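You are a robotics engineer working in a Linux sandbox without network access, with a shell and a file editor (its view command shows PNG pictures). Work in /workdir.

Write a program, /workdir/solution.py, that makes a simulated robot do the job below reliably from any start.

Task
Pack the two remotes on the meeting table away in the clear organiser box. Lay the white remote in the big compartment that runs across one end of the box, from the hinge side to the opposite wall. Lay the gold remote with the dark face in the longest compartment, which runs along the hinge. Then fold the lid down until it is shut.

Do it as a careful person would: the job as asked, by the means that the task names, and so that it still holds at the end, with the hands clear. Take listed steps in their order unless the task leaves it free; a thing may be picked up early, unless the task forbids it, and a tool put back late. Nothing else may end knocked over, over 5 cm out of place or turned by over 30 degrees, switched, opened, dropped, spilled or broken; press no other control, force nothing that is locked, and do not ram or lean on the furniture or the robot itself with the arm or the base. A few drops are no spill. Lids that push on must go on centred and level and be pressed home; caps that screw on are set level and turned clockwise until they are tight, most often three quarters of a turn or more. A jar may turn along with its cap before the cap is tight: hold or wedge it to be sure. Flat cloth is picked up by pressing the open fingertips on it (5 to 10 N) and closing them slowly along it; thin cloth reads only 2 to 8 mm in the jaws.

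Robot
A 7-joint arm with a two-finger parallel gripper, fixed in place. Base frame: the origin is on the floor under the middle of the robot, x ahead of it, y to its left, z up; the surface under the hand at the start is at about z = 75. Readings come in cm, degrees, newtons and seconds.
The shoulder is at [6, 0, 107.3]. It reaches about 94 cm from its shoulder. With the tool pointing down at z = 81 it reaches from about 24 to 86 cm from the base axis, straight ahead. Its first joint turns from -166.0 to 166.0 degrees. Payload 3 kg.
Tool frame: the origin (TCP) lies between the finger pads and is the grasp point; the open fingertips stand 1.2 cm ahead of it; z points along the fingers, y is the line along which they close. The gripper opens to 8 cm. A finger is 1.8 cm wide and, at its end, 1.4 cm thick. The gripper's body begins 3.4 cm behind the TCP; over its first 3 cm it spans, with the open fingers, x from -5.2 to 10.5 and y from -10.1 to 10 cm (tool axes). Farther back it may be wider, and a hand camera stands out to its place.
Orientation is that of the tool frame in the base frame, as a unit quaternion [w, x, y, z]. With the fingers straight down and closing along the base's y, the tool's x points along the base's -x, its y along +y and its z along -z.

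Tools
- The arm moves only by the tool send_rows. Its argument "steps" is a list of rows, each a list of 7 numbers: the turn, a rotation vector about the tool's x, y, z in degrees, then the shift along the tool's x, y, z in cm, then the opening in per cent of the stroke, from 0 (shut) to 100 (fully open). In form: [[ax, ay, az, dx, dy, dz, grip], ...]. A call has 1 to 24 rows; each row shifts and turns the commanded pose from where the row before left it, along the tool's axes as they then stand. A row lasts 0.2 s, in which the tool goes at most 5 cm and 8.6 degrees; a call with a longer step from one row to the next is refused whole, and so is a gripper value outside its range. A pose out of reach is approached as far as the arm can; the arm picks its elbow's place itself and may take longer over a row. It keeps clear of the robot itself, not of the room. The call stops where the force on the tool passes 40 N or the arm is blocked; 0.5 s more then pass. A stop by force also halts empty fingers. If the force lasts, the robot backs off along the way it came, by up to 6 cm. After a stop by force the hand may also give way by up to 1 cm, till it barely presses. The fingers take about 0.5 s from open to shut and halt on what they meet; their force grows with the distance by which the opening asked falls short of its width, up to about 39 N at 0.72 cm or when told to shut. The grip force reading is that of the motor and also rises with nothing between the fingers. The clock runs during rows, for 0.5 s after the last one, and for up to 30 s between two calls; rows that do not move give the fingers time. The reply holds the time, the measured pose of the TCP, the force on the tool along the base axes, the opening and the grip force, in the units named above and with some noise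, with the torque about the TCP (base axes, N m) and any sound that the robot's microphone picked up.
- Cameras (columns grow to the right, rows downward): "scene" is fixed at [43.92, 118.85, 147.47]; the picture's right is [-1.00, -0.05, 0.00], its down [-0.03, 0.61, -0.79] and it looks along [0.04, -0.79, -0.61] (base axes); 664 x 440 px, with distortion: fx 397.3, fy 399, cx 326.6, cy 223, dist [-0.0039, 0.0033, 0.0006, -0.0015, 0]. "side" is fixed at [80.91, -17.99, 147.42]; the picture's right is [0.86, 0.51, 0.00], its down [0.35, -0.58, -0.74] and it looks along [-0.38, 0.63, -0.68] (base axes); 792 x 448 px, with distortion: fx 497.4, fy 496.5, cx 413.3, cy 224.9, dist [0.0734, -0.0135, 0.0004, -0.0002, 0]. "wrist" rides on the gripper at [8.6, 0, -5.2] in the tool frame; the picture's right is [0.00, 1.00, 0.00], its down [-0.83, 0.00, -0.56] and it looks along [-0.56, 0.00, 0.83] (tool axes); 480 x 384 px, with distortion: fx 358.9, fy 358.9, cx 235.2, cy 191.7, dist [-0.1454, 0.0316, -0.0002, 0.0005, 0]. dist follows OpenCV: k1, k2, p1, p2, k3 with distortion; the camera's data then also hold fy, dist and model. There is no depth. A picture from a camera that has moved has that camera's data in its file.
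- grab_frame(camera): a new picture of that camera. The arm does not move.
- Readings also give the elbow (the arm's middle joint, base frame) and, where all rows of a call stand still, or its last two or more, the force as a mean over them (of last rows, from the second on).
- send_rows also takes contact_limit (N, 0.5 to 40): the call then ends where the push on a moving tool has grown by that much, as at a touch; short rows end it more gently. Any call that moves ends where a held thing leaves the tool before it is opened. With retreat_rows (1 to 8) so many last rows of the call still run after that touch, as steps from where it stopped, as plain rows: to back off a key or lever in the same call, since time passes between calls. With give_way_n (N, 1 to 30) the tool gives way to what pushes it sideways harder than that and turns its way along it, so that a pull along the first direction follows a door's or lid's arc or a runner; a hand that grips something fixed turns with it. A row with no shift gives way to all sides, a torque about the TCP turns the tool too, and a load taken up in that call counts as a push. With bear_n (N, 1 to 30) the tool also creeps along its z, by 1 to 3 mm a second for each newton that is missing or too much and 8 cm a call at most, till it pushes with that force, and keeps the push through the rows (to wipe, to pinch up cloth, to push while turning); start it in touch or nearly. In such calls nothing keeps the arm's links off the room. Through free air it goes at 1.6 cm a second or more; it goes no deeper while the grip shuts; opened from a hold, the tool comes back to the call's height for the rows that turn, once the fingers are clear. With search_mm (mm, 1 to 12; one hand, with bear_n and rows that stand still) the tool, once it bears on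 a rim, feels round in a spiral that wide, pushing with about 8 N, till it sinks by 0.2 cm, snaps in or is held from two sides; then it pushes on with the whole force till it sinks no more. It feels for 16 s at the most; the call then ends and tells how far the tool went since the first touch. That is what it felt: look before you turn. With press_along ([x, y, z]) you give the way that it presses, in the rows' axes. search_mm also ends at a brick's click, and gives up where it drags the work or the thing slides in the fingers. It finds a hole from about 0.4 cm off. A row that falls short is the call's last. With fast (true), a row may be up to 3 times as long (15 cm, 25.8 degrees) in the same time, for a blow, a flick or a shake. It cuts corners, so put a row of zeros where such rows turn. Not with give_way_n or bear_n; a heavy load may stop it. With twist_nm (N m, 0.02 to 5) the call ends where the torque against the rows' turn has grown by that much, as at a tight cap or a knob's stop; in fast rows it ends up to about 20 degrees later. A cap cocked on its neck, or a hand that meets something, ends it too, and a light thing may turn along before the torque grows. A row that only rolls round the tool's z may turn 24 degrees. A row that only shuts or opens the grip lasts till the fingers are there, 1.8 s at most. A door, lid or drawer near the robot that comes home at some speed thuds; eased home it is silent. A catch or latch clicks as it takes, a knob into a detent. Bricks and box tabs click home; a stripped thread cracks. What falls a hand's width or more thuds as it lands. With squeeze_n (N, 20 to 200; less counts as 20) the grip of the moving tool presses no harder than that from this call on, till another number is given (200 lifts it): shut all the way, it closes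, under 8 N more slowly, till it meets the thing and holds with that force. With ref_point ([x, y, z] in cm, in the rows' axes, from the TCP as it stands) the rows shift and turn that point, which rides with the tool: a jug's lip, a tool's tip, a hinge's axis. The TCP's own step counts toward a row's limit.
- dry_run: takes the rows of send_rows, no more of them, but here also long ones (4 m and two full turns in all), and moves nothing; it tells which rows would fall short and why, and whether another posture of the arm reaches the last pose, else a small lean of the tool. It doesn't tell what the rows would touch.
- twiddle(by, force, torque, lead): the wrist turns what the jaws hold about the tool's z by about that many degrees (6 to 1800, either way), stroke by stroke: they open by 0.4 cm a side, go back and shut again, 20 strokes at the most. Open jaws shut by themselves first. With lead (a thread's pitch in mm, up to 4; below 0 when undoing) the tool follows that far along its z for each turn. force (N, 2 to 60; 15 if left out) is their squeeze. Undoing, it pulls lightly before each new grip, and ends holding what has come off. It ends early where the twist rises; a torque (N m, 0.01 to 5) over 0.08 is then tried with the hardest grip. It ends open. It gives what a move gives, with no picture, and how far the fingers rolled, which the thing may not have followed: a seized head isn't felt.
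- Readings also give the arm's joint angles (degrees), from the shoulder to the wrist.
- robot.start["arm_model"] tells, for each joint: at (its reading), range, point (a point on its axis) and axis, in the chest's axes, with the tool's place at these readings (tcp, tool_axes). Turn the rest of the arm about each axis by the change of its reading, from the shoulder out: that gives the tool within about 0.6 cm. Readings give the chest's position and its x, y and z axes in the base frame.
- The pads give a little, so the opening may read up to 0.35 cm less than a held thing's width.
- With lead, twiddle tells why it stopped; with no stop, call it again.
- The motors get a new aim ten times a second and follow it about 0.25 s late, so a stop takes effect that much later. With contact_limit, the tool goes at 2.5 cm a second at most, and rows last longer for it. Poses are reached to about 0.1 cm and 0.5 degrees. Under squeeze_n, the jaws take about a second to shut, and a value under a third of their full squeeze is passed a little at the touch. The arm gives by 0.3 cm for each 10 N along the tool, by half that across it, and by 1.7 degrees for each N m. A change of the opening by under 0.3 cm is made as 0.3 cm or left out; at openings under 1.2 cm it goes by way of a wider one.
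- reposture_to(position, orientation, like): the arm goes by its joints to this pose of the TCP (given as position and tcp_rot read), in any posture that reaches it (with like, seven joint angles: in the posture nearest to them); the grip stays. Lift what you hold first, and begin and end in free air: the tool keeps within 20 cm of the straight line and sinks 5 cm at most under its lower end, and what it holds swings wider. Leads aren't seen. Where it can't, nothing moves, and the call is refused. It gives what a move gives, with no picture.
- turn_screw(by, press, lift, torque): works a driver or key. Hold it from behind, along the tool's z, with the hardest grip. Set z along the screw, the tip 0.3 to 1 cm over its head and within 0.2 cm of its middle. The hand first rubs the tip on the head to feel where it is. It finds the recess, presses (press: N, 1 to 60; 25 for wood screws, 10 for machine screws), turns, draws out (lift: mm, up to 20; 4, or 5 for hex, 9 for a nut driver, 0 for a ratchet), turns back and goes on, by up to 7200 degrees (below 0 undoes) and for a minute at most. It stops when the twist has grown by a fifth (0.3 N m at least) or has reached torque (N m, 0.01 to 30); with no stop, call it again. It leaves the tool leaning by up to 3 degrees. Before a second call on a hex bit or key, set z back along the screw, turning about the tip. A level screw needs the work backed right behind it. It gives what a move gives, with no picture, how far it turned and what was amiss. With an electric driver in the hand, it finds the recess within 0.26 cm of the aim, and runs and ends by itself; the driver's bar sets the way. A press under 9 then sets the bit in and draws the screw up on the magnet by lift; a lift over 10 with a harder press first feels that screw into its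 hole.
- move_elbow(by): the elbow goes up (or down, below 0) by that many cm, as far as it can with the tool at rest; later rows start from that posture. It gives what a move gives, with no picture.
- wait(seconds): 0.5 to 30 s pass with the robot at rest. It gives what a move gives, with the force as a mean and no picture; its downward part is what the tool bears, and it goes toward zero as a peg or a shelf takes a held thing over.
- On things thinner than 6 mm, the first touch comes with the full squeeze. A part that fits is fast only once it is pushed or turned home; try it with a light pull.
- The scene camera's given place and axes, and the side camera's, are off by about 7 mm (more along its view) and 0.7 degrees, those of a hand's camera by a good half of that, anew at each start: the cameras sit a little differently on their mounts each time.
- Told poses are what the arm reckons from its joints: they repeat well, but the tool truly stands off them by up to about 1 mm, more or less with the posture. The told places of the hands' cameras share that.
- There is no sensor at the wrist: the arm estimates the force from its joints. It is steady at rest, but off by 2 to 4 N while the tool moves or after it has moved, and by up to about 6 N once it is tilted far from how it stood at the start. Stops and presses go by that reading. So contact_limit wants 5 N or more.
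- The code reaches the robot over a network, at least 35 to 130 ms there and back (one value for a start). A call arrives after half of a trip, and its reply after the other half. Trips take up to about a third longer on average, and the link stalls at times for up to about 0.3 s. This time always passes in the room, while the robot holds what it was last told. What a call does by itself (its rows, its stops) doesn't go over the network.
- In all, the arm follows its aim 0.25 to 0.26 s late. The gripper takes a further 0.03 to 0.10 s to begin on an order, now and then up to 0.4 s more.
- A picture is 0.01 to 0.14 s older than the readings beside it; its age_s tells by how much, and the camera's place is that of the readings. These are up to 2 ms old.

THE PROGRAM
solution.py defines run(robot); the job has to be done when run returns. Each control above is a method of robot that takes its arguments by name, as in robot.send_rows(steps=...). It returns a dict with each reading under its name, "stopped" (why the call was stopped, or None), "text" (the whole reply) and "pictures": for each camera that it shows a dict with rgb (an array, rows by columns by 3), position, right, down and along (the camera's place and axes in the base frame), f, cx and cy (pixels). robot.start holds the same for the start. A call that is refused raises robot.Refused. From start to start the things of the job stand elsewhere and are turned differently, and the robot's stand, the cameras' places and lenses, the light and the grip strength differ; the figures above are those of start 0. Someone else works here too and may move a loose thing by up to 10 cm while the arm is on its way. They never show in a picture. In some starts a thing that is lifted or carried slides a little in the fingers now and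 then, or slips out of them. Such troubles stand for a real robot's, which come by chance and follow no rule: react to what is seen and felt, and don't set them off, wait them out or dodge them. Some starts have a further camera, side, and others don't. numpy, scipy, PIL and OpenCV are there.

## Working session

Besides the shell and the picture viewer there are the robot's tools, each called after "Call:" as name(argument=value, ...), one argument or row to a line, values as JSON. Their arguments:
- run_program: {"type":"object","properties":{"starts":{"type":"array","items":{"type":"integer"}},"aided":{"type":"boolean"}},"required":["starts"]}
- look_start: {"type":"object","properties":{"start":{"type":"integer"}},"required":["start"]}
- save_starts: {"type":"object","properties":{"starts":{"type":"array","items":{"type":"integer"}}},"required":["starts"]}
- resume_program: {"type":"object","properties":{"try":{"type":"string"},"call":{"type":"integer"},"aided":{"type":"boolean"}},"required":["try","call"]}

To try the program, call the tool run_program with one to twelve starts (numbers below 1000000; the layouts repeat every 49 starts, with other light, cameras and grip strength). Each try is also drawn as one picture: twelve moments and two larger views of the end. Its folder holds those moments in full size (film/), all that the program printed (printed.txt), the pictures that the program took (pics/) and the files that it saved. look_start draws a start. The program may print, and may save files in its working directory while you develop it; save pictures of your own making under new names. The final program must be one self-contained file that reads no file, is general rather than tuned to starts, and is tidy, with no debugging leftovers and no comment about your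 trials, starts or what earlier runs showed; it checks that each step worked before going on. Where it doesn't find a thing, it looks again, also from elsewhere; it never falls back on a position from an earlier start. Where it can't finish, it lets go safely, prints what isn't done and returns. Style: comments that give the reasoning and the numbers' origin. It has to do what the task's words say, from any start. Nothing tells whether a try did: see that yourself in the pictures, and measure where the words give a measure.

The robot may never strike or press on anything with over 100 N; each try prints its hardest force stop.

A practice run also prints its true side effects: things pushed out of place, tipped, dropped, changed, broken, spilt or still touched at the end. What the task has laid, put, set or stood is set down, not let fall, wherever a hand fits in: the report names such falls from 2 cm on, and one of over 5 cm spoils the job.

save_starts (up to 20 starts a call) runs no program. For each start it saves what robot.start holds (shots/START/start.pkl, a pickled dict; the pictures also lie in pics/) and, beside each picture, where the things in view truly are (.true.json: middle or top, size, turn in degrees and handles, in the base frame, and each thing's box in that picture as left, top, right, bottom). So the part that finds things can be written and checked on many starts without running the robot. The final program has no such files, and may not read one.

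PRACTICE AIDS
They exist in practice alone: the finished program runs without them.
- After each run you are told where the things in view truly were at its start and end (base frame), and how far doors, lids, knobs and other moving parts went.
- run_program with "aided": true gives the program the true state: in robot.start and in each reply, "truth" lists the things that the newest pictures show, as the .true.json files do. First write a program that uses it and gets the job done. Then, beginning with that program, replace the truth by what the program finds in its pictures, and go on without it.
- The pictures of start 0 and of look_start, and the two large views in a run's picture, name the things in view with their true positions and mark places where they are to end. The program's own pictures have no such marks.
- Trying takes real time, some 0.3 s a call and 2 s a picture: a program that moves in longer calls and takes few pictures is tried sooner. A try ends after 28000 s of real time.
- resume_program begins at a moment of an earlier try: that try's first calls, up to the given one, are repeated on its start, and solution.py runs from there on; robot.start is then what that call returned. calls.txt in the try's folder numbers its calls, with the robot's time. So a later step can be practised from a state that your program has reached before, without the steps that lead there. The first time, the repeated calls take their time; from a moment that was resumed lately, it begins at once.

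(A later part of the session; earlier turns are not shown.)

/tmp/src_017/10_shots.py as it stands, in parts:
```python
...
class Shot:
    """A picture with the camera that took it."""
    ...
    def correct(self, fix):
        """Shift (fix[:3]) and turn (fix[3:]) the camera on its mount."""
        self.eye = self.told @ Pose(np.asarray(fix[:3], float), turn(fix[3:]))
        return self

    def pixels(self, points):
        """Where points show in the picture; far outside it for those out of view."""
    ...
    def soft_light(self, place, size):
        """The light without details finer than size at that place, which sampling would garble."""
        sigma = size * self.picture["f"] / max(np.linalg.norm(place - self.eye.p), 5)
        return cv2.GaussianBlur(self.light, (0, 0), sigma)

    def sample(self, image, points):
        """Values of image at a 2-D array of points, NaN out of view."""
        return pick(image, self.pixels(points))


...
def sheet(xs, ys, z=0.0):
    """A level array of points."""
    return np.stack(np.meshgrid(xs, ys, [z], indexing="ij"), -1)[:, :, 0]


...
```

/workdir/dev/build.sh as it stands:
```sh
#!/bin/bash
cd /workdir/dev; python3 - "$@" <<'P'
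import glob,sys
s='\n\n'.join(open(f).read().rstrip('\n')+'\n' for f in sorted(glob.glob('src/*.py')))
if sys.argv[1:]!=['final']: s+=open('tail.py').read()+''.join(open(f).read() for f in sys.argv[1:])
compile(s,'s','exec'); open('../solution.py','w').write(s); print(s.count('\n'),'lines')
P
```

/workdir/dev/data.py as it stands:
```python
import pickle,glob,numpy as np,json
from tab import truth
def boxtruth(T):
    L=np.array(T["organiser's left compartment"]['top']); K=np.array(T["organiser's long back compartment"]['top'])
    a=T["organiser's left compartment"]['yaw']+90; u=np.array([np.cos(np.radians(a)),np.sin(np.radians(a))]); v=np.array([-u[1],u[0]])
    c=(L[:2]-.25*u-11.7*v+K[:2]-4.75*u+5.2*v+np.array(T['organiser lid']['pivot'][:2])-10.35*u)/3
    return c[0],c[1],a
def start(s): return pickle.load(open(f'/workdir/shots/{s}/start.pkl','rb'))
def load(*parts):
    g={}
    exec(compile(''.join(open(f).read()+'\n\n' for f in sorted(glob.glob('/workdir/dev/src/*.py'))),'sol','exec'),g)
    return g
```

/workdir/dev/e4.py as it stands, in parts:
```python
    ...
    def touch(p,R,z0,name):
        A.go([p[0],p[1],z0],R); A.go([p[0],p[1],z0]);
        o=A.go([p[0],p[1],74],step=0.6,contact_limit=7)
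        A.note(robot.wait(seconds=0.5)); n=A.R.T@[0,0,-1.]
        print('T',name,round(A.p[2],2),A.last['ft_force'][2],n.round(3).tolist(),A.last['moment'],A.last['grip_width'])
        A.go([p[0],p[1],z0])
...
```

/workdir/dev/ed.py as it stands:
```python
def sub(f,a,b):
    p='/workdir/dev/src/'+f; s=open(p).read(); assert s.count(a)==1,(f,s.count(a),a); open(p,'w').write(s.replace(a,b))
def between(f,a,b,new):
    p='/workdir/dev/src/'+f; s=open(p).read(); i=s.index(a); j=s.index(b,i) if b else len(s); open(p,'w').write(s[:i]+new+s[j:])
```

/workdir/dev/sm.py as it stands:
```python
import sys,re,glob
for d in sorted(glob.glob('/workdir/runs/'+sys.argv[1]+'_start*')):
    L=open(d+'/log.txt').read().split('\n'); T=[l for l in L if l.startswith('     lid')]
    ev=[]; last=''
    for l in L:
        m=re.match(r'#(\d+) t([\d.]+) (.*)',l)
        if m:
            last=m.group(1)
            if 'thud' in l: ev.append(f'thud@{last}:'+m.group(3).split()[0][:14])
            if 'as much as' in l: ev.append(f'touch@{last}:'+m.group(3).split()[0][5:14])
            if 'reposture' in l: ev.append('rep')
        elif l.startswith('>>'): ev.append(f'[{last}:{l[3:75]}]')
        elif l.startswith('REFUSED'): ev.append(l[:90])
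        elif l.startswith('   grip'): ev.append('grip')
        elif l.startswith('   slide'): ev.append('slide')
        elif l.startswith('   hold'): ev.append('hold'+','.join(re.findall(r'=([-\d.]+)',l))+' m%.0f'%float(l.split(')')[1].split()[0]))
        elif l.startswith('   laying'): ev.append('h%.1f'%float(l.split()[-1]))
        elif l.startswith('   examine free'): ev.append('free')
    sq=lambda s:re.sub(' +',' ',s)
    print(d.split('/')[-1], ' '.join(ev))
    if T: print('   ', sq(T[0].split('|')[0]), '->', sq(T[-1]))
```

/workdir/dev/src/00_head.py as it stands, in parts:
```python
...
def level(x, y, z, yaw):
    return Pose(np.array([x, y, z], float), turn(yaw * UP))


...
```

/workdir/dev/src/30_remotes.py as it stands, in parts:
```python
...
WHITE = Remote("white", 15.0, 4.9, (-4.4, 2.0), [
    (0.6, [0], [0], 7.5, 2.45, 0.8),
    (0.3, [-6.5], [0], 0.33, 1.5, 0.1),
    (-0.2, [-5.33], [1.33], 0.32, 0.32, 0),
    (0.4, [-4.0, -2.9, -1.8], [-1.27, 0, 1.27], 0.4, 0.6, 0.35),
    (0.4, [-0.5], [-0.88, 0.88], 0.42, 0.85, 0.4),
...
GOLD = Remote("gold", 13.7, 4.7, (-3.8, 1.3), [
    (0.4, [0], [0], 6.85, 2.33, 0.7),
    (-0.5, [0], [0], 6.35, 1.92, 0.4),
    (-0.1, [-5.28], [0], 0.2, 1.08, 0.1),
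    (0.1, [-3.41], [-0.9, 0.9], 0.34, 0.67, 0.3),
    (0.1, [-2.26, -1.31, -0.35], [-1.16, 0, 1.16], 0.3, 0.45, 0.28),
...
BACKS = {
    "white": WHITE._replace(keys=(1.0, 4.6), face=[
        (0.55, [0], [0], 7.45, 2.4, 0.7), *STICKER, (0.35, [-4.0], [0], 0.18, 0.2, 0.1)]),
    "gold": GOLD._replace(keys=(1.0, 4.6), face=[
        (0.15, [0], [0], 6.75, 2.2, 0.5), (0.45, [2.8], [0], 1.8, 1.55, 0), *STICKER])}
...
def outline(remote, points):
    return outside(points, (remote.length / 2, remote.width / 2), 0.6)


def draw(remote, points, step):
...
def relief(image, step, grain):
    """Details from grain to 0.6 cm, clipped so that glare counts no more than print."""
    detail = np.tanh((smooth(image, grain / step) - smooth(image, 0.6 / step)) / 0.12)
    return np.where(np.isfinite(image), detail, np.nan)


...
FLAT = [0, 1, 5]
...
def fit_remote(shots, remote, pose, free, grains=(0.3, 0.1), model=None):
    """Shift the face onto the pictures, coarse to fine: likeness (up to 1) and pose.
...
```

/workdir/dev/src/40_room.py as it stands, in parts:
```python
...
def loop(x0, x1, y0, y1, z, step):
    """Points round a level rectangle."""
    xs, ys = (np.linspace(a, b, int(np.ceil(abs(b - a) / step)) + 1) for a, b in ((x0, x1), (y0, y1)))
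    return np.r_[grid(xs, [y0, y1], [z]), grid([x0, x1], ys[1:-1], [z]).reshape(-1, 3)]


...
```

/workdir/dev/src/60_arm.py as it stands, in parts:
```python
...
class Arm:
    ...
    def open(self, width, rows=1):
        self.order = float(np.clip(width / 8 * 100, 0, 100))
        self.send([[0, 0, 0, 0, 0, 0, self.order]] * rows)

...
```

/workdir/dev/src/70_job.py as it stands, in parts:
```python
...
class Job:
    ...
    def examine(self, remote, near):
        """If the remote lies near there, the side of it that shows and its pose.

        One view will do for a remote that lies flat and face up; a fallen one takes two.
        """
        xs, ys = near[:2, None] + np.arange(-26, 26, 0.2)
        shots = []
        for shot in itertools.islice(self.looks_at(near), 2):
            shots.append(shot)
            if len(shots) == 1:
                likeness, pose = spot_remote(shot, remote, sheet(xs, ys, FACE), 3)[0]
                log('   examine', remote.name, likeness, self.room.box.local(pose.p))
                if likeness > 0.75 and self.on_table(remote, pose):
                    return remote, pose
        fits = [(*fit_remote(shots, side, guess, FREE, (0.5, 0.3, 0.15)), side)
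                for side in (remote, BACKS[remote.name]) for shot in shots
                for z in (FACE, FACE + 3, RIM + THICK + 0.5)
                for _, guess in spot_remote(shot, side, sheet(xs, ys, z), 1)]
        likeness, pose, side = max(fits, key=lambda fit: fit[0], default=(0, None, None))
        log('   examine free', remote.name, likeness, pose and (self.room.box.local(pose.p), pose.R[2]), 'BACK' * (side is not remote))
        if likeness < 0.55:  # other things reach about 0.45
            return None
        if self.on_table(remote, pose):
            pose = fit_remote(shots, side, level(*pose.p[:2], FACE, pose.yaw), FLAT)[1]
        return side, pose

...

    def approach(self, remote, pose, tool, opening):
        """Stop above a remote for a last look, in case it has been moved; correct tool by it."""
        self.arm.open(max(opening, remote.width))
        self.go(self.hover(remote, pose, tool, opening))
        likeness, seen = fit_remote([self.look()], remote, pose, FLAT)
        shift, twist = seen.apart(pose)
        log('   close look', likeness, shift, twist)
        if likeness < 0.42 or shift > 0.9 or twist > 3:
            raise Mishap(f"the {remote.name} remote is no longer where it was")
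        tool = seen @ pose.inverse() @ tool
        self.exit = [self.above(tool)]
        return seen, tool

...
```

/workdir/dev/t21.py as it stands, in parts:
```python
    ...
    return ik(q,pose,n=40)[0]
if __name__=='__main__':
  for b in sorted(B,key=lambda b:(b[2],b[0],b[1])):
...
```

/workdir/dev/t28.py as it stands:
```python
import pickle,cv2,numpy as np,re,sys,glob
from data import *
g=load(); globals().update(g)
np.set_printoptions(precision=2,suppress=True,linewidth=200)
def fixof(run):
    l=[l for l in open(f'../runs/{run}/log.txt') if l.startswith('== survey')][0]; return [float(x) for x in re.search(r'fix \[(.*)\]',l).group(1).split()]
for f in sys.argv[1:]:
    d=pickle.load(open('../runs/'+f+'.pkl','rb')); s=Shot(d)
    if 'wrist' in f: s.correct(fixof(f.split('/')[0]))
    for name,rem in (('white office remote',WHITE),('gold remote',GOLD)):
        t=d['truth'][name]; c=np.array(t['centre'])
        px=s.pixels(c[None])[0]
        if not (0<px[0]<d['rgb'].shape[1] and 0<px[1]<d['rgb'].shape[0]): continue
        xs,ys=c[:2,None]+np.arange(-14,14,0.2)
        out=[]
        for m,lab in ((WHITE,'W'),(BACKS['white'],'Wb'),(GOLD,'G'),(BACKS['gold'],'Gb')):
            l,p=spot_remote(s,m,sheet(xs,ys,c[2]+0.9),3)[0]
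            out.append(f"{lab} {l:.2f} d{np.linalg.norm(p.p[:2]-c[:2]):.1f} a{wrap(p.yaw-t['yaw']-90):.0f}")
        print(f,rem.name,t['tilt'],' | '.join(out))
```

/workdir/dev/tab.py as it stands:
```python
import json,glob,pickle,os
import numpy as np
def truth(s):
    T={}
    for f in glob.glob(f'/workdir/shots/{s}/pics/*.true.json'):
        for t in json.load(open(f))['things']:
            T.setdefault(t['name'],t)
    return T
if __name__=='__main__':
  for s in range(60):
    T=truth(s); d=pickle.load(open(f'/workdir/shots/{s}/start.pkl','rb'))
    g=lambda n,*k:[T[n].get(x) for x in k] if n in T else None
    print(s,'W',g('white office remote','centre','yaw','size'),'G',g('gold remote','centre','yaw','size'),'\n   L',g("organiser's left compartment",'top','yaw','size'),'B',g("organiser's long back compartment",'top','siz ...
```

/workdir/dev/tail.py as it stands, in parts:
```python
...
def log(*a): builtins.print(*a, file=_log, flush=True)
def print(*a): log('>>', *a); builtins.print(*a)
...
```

```bash
cd /workdir/dev; export OMP_NUM_THREADS=1 OPENBLAS_NUM_THREADS=1; grep -B5 'BACK' ../runs/034_start{13,23}/log.txt | grep -E 'pic|free' | cut -c9-100; cat > t29.py <<'E'
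import pickle,cv2,numpy as np,re,sys,glob
from data import *
g=load(); globals().update(g)
def fixof(run):
    l=[l for l in open(f'../runs/{run}/log.txt') if l.startswith('== survey')][0]; return [float(x) for x in re.search(r'fix \[(.*)\]',l).group(1).split()]
def backs(name='gold remote',pat='03[34]'):
    for f in sorted(glob.glob(f'../runs/{pat}*/p*_wrist.pkl')):
        d=pickle.load(open(f,'rb')); t=d['truth'].get(name)
        if not t or t['tilt']<170 or t['centre'][2]>76.3 or not ('examine' in d['who'] or 'approach' in d['who'] or 'start94' in f): continue
        s=Shot(d).correct(fixof(f.split('/')[2])); pose=level(*t['centre'][:2],77.0,t['yaw']-90)
        px=s.pixels(pose([[3,0,0]]))[0]
        if 30<px[0]<450 and 20<px[1]<280: yield f,s,pose
if __name__=='__main__':
    ims=[]
    for f,s,pose in backs():
        pts=pose(sheet(np.arange(-9,9,0.05),np.arange(-3.5,3.5,0.05)))
        ims.append(np.nan_to_num(s.sample(np.asarray(s.picture['rgb'],np.float32),pts)).astype(np.uint8)[:,:,::-1].copy())
        l=fit_remote([s],BACKS['gold'],pose,FLAT)[0]; cv2.putText(ims[-1],'%.2f'%l,(0,12),0,.5,(0,255,255)); print(f,l)
    cv2.imwrite('m1.png',np.hstack(ims))
E
python3 t29.py
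```

```text
034_start13/log.txt-#84 pic wrist look<looks_at<examine<find<advance
034_start13/log.txt-#87 pic wrist look<looks_at<examine<find<advance
034_start13/log.txt:   examine free gold 0.5525216 (array([-21.62,  -5.67,  77.19]), array([
034_start13/log.txt-#127 pic wrist look<looks_at<examine<find<advance
034_start13/log.txt-#130 pic wrist look<looks_at<examine<find<advance
034_start13/log.txt:   examine free gold 0.60005057 (array([-14.84, -14.67,  76.83]), array(
034_start23/log.txt-#75 pic wrist look<looks_at<examine<find<advance
034_start23/log.txt-#78 pic wrist look<looks_at<examine<find<advance
034_start23/log.txt:   examine free gold 0.3595646 (array([-42.77,  34.02,  75.8 ]), array([
034_start23/log.txt-#88 pic wrist look<looks_at<examine<find<advance
034_start23/log.txt-#91 pic wrist look<looks_at<examine<find<advance
034_start23/log.txt:   examine free gold 0.5039121 (array([ 19.81, -31.5 ,  81.14]), array([
034_start23/log.txt-#94 pic wrist look<looks_at<examine<find<advance
034_start23/log.txt-#97 pic wrist look<looks_at<examine<find<advance
034_start23/log.txt:   examine free gold 0.5791429 (array([-20.86, -10.96,  76.81]), array([
../runs/033_start94/p055_wrist.pkl 0.5359775
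../runs/033_start94/p058_wrist.pkl 0.7009714
../runs/033_start94/p062_wrist.pkl 0.75507015
../runs/033_start94/p065_wrist.pkl 0.44830018
../runs/034_start13/p084_wrist.pkl 0.4772076
../runs/034_start13/p087_wrist.pkl 0.5368637
../runs/034_start13/p105_wrist.pkl 0.7253337
../runs/034_start13/p127_wrist.pkl 0.49120158
../runs/034_start13/p130_wrist.pkl 0.67553174
../runs/034_start13/p137_wrist.pkl 0.65375483
../runs/034_start23/p094_wrist.pkl 0.50396
../runs/034_start23/p103_wrist.pkl 0.68449444
```

View /workdir/dev/m1.png

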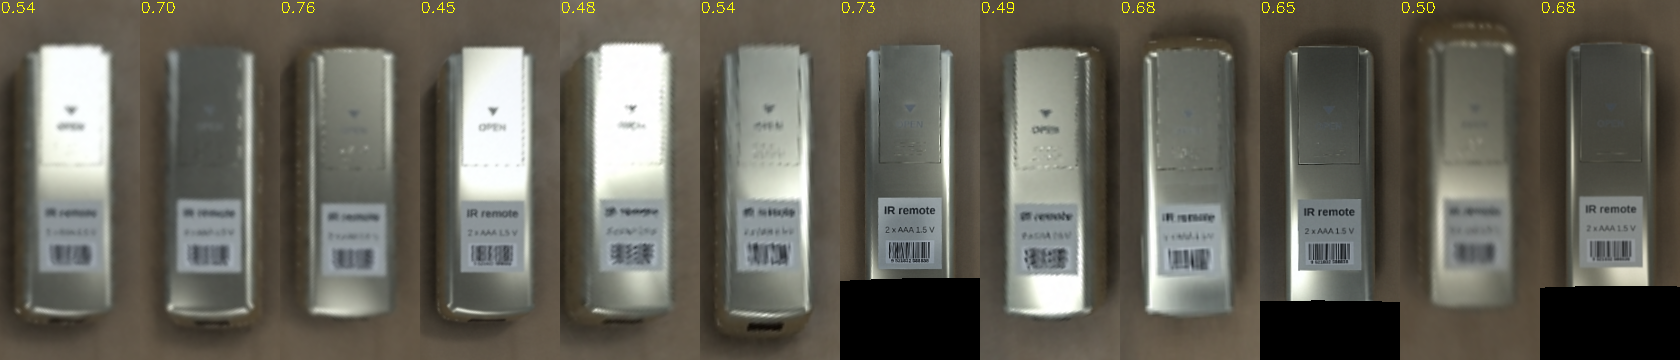

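```bash
cd /workdir/dev; export OMP_NUM_THREADS=1 OPENBLAS_NUM_THREADS=1; cat > t30.py <<'E'
from t29 import *
from scipy.optimize import minimize
V=[(s,fit_remote([s],BACKS['gold'],p,FLAT)[1]) for f,s,p in backs()]
step=.1; points=sheet(np.arange(-9,9,step),np.arange(-4,4,step)); mask=outline(GOLD,points)<0.4
S=[relief(s.sample(s.soft_light(p.p,.04),p(points)),step,.15)[mask] for s,p in V]
def model(x):
    return GOLD._replace(face=[(x[0],[0],[0],x[6],x[7],0.5),(x[1],[0],[0],x[8],x[9],0.2),(x[2],[2.8],[0],1.8,1.55,0),(x[3],[3.75],[0],.45,1.05,0),(x[4],[2.7],[0],.15,1.2,0),(x[5],[1.8],[0],.2,1.25,0)])
def sc(x):
    L=relief(draw(model(x),points,step),step,.15)[mask]; o=[]
    for s in S:
        k=np.isfinite(s); a=s[k];b=L[k]; o.append(a@b/np.linalg.norm(a)/np.linalg.norm(b))
    return np.array(o)
r=minimize(lambda x:-sc(x).mean()-.5*sc(x).min(),[.5,.35,.5,.1,.35,.2,6.7,2.1,6.3,1.6],method='Powell',options=dict(maxiter=6))
print(r.x.round(2),sc(r.x).round(2))
for x in ([.65,.45,.55,.1,.4,.2,6.7,2.1,6.45,1.65],[.6,.4,.5,.0,.3,.1,6.7,2.1,6.5,1.65]): print(sc(x).round(2))
E
python3 t30.py
```

```text
[0.3  0.35 0.5  0.24 0.35 0.24 6.7  2.1  5.51 1.63] [0.78 0.67 0.81 0.67 0.78 0.77 0.84 0.75 0.86 0.82 0.78 0.78]
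[0.67 0.73 0.78 0.57 0.65 0.76 0.83 0.7  0.88 0.83 0.71 0.79]
[0.66 0.73 0.77 0.56 0.64 0.76 0.83 0.69 0.88 0.82 0.71 0.79]
```

```bash
cd /workdir/dev; export OMP_NUM_THREADS=1 OPENBLAS_NUM_THREADS=1; python3 - <<'E'
from ed import *
between('30_remotes.py','STICKER = [','# The label on the lid','''PRINT = [(0.2, [3.75], [0], 0.45, 1.05, 0), (0.35, [2.7], [0], 0.15, 1.2, 0), (0.2, [1.8], [0], 0.2, 1.25, 0)]
BACKS = {
    "white": WHITE._replace(keys=(1.0, 4.6), face=[
        (0.55, [0], [0], 7.45, 2.4, 0.7), *PRINT, (0.35, [-4.0], [0], 0.18, 0.2, 0.1)]),
    "gold": GOLD._replace(keys=(1.0, 4.6), face=[
        (0.35, [0], [0], 6.7, 2.1, 0.5), (0.5, [2.8], [0], 1.8, 1.55, 0), *PRINT])}
''')
between('40_room.py',"# The gripper's housing, a box","def finger_points",'''def loft(*cuts):
    """Points all over a part of the hand, given by cuts across the tool's z as
    (x from, x to, half width, distance behind the TCP).  No wall of the box fits between them."""
    cuts = np.array(cuts, float)
    between = [np.linspace(a, b, int(np.ceil(np.abs(b - a).max())) + 1)[1:] for a, b in zip(cuts, cuts[1:])]
    return np.concatenate([loop(x0, x1, -y, y, -back, 1.0) for x0, x1, y, back in np.vstack([cuts[:1], *between])])


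# The gripper's housing, a box on it, and the camera with its bracket, measured in pictures and by touch.
HOUSING = np.r_[
    loft((-1.8, 1.8, 9.2, 3.4), (-1.3, 1.3, 10.05, 4.3), (-2.3, 2.3, 9.5, 4.6), (-2.2, 2.2, 10.1, 5.6),
         (-3.2, 3.2, 9.3, 6.6), (-2.9, 2.9, 10.1, 8.6), (-3.2, 3.2, 8.2, 10.6)),
    loft((-5.2, -3, 1.8, 4.5), (-5.2, -3, 1.8, 9.3)),
    loft((3, 6, 1.7, 5)),
    loft((6.3, 6.3, 1.7, 5), (7.3, 7.3, 1.7, 3.7), (9.7, 9.7, 1.7, 5), (11.2, 11.2, 1.7, 7.3), (9, 9, 1.7, 8.8))]


''')
E
python3 -c "
from data import *
g=load(); print(len(g['HOUSING']))"; python3 t28.py 027_start90/p0{19,45,48,54,72,77}_wrist 033_start94/p0{19,55,58,62,65}_wrist 034_start23/p0{75,78,88,91}_wrist | cut -c1-150; ls t1*.py t2*.py | head -0; head -c 1500 t17.py; echo; head -c 1200 t20.py
```

```text
648
027_start90/p019_wrist white 0 W 0.93 d0.1 a0 | Wb 0.72 d0.1 a-180 | G 0.34 d0.3 a-180 | Gb 0.36 d1.0 a4
027_start90/p045_wrist white 180 W 0.64 d0.1 a-179 | Wb 0.89 d0.1 a-180 | G 0.42 d7.9 a4 | Gb 0.57 d0.7 a0
027_start90/p048_wrist white 180 W 0.65 d0.1 a1 | Wb 0.90 d0.0 a-179 | G 0.35 d2.7 a3 | Gb 0.56 d0.7 a0
027_start90/p054_wrist white 180 W 0.63 d0.2 a1 | Wb 0.91 d0.1 a-180 | G 0.32 d10.4 a5 | Gb 0.66 d0.7 a1
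027_start90/p072_wrist white 180 W 0.57 d0.2 a1 | Wb 0.85 d0.1 a-180 | G 0.50 d4.4 a-0 | Gb 0.65 d0.1 a-179
027_start90/p077_wrist white 180 W 0.41 d4.0 a-0 | Wb 0.70 d0.2 a-178 | G 0.29 d6.3 a-91 | Gb 0.66 d0.6 a2
033_start94/p019_wrist white 0 W 0.38 d10.3 a83 | Wb 0.40 d10.1 a84 | G 0.38 d7.2 a-97 | Gb 0.50 d7.6 a83
033_start94/p019_wrist gold 0 W 0.45 d0.4 a-180 | Wb 0.40 d0.2 a-180 | G 0.81 d0.1 a0 | Gb 0.52 d8.8 a77
033_start94/p055_wrist white 0 W 0.87 d0.1 a-0 | Wb 0.63 d0.2 a180 | G 0.35 d0.4 a179 | Gb 0.29 d3.9 a-1
033_start94/p055_wrist gold 180 W 0.40 d8.4 a-1 | Wb 0.55 d6.5 a179 | G 0.19 d3.1 a-2 | Gb 0.75 d0.0 a179
033_start94/p058_wrist gold 180 W 0.35 d0.6 a-179 | Wb 0.45 d0.6 a1 | G 0.35 d13.7 a-177 | Gb 0.73 d0.1 a-180
033_start94/p062_wrist gold 180 W 0.32 d0.7 a-180 | Wb 0.58 d5.6 a0 | G 0.22 d5.4 a3 | Gb 0.86 d0.1 a180
033_start94/p065_wrist gold 180 W 0.29 d0.9 a1 | Wb 0.35 d3.6 a-179 | G 0.20 d3.1 a-2 | Gb 0.65 d0.0 a180
034_start23/p091_wrist white 0 W 0.83 d0.2 a0 | Wb 0.53 d0.2 a-180 | G 0.40 d9.0 a89 | Gb 0.46 d9.6 a90
from data import *
import cv2
G=load(); globals().update(G)
d=pickle.load(open('../runs/026_start9/p025_wrist.pkl','rb')); T=d['truth']['white office remote']
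s=Shot(d); pose=level(*T['centre'][:2],FACE,T['yaw']+90)
for p in (pose,pose@level(0,0,0,180)):
    l,q=fit_remote([s],WHITE,p,FLAT); print(l,p.local(q.p))
l,q=fit_remote([s],WHITE,pose,FLAT)
pts=sheet(np.arange(-9,9,.1),np.arange(-4,4,.1))
a=relief(s.sample(s.soft_light(q.p,.04),q(pts)),.1,.1); b=relief(draw(WHITE,pts,.1),.1,.1)
cv2.imwrite('m1.png',cv2.resize((np.nan_to_num(np.hstack([a,b]))*120+128).astype(np.uint8),None,fx=2.5,fy=2.5))

import glob,re,numpy as np
for d in sorted(glob.glob('../runs/0*_start*')):
    try: L=open(d+'/log.txt').read().split('\n')
    except: continue
    T=[];last=''
    for l in L:
        if l.startswith('#'): last=l[:60]
        if l.startswith('   grip') or l.startswith('   slide') or l.startswith('   hold'): break
        if l.startswith('     lid'): T.append((last,re.sub(' +',' ',l)))
    if len(T)>1: print(d,*T,sep='\n  ')
```

```bash
cd /workdir/dev; python3 - <<'E'
from ed import *
sub('70_job.py',"if likeness < 0.55:  # other things reach about 0.45","if likeness < 0.6:  # other things reach about 0.5")
E
sed -i "s/if 'reposture' in l: ev.append('rep')/if ' reposture_to' in l and 'untwist' in l: ev.append('untw')/; s/elif l.startswith('   slide'): ev.append('slide')/elif l.startswith('   slide'): ev.append('slide')\n        elif l.startswith('   stage'): ev.append('flip' if 'True' in l else 'stage')/" sm.py; ./build.sh
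```

```text
1603 lines
```

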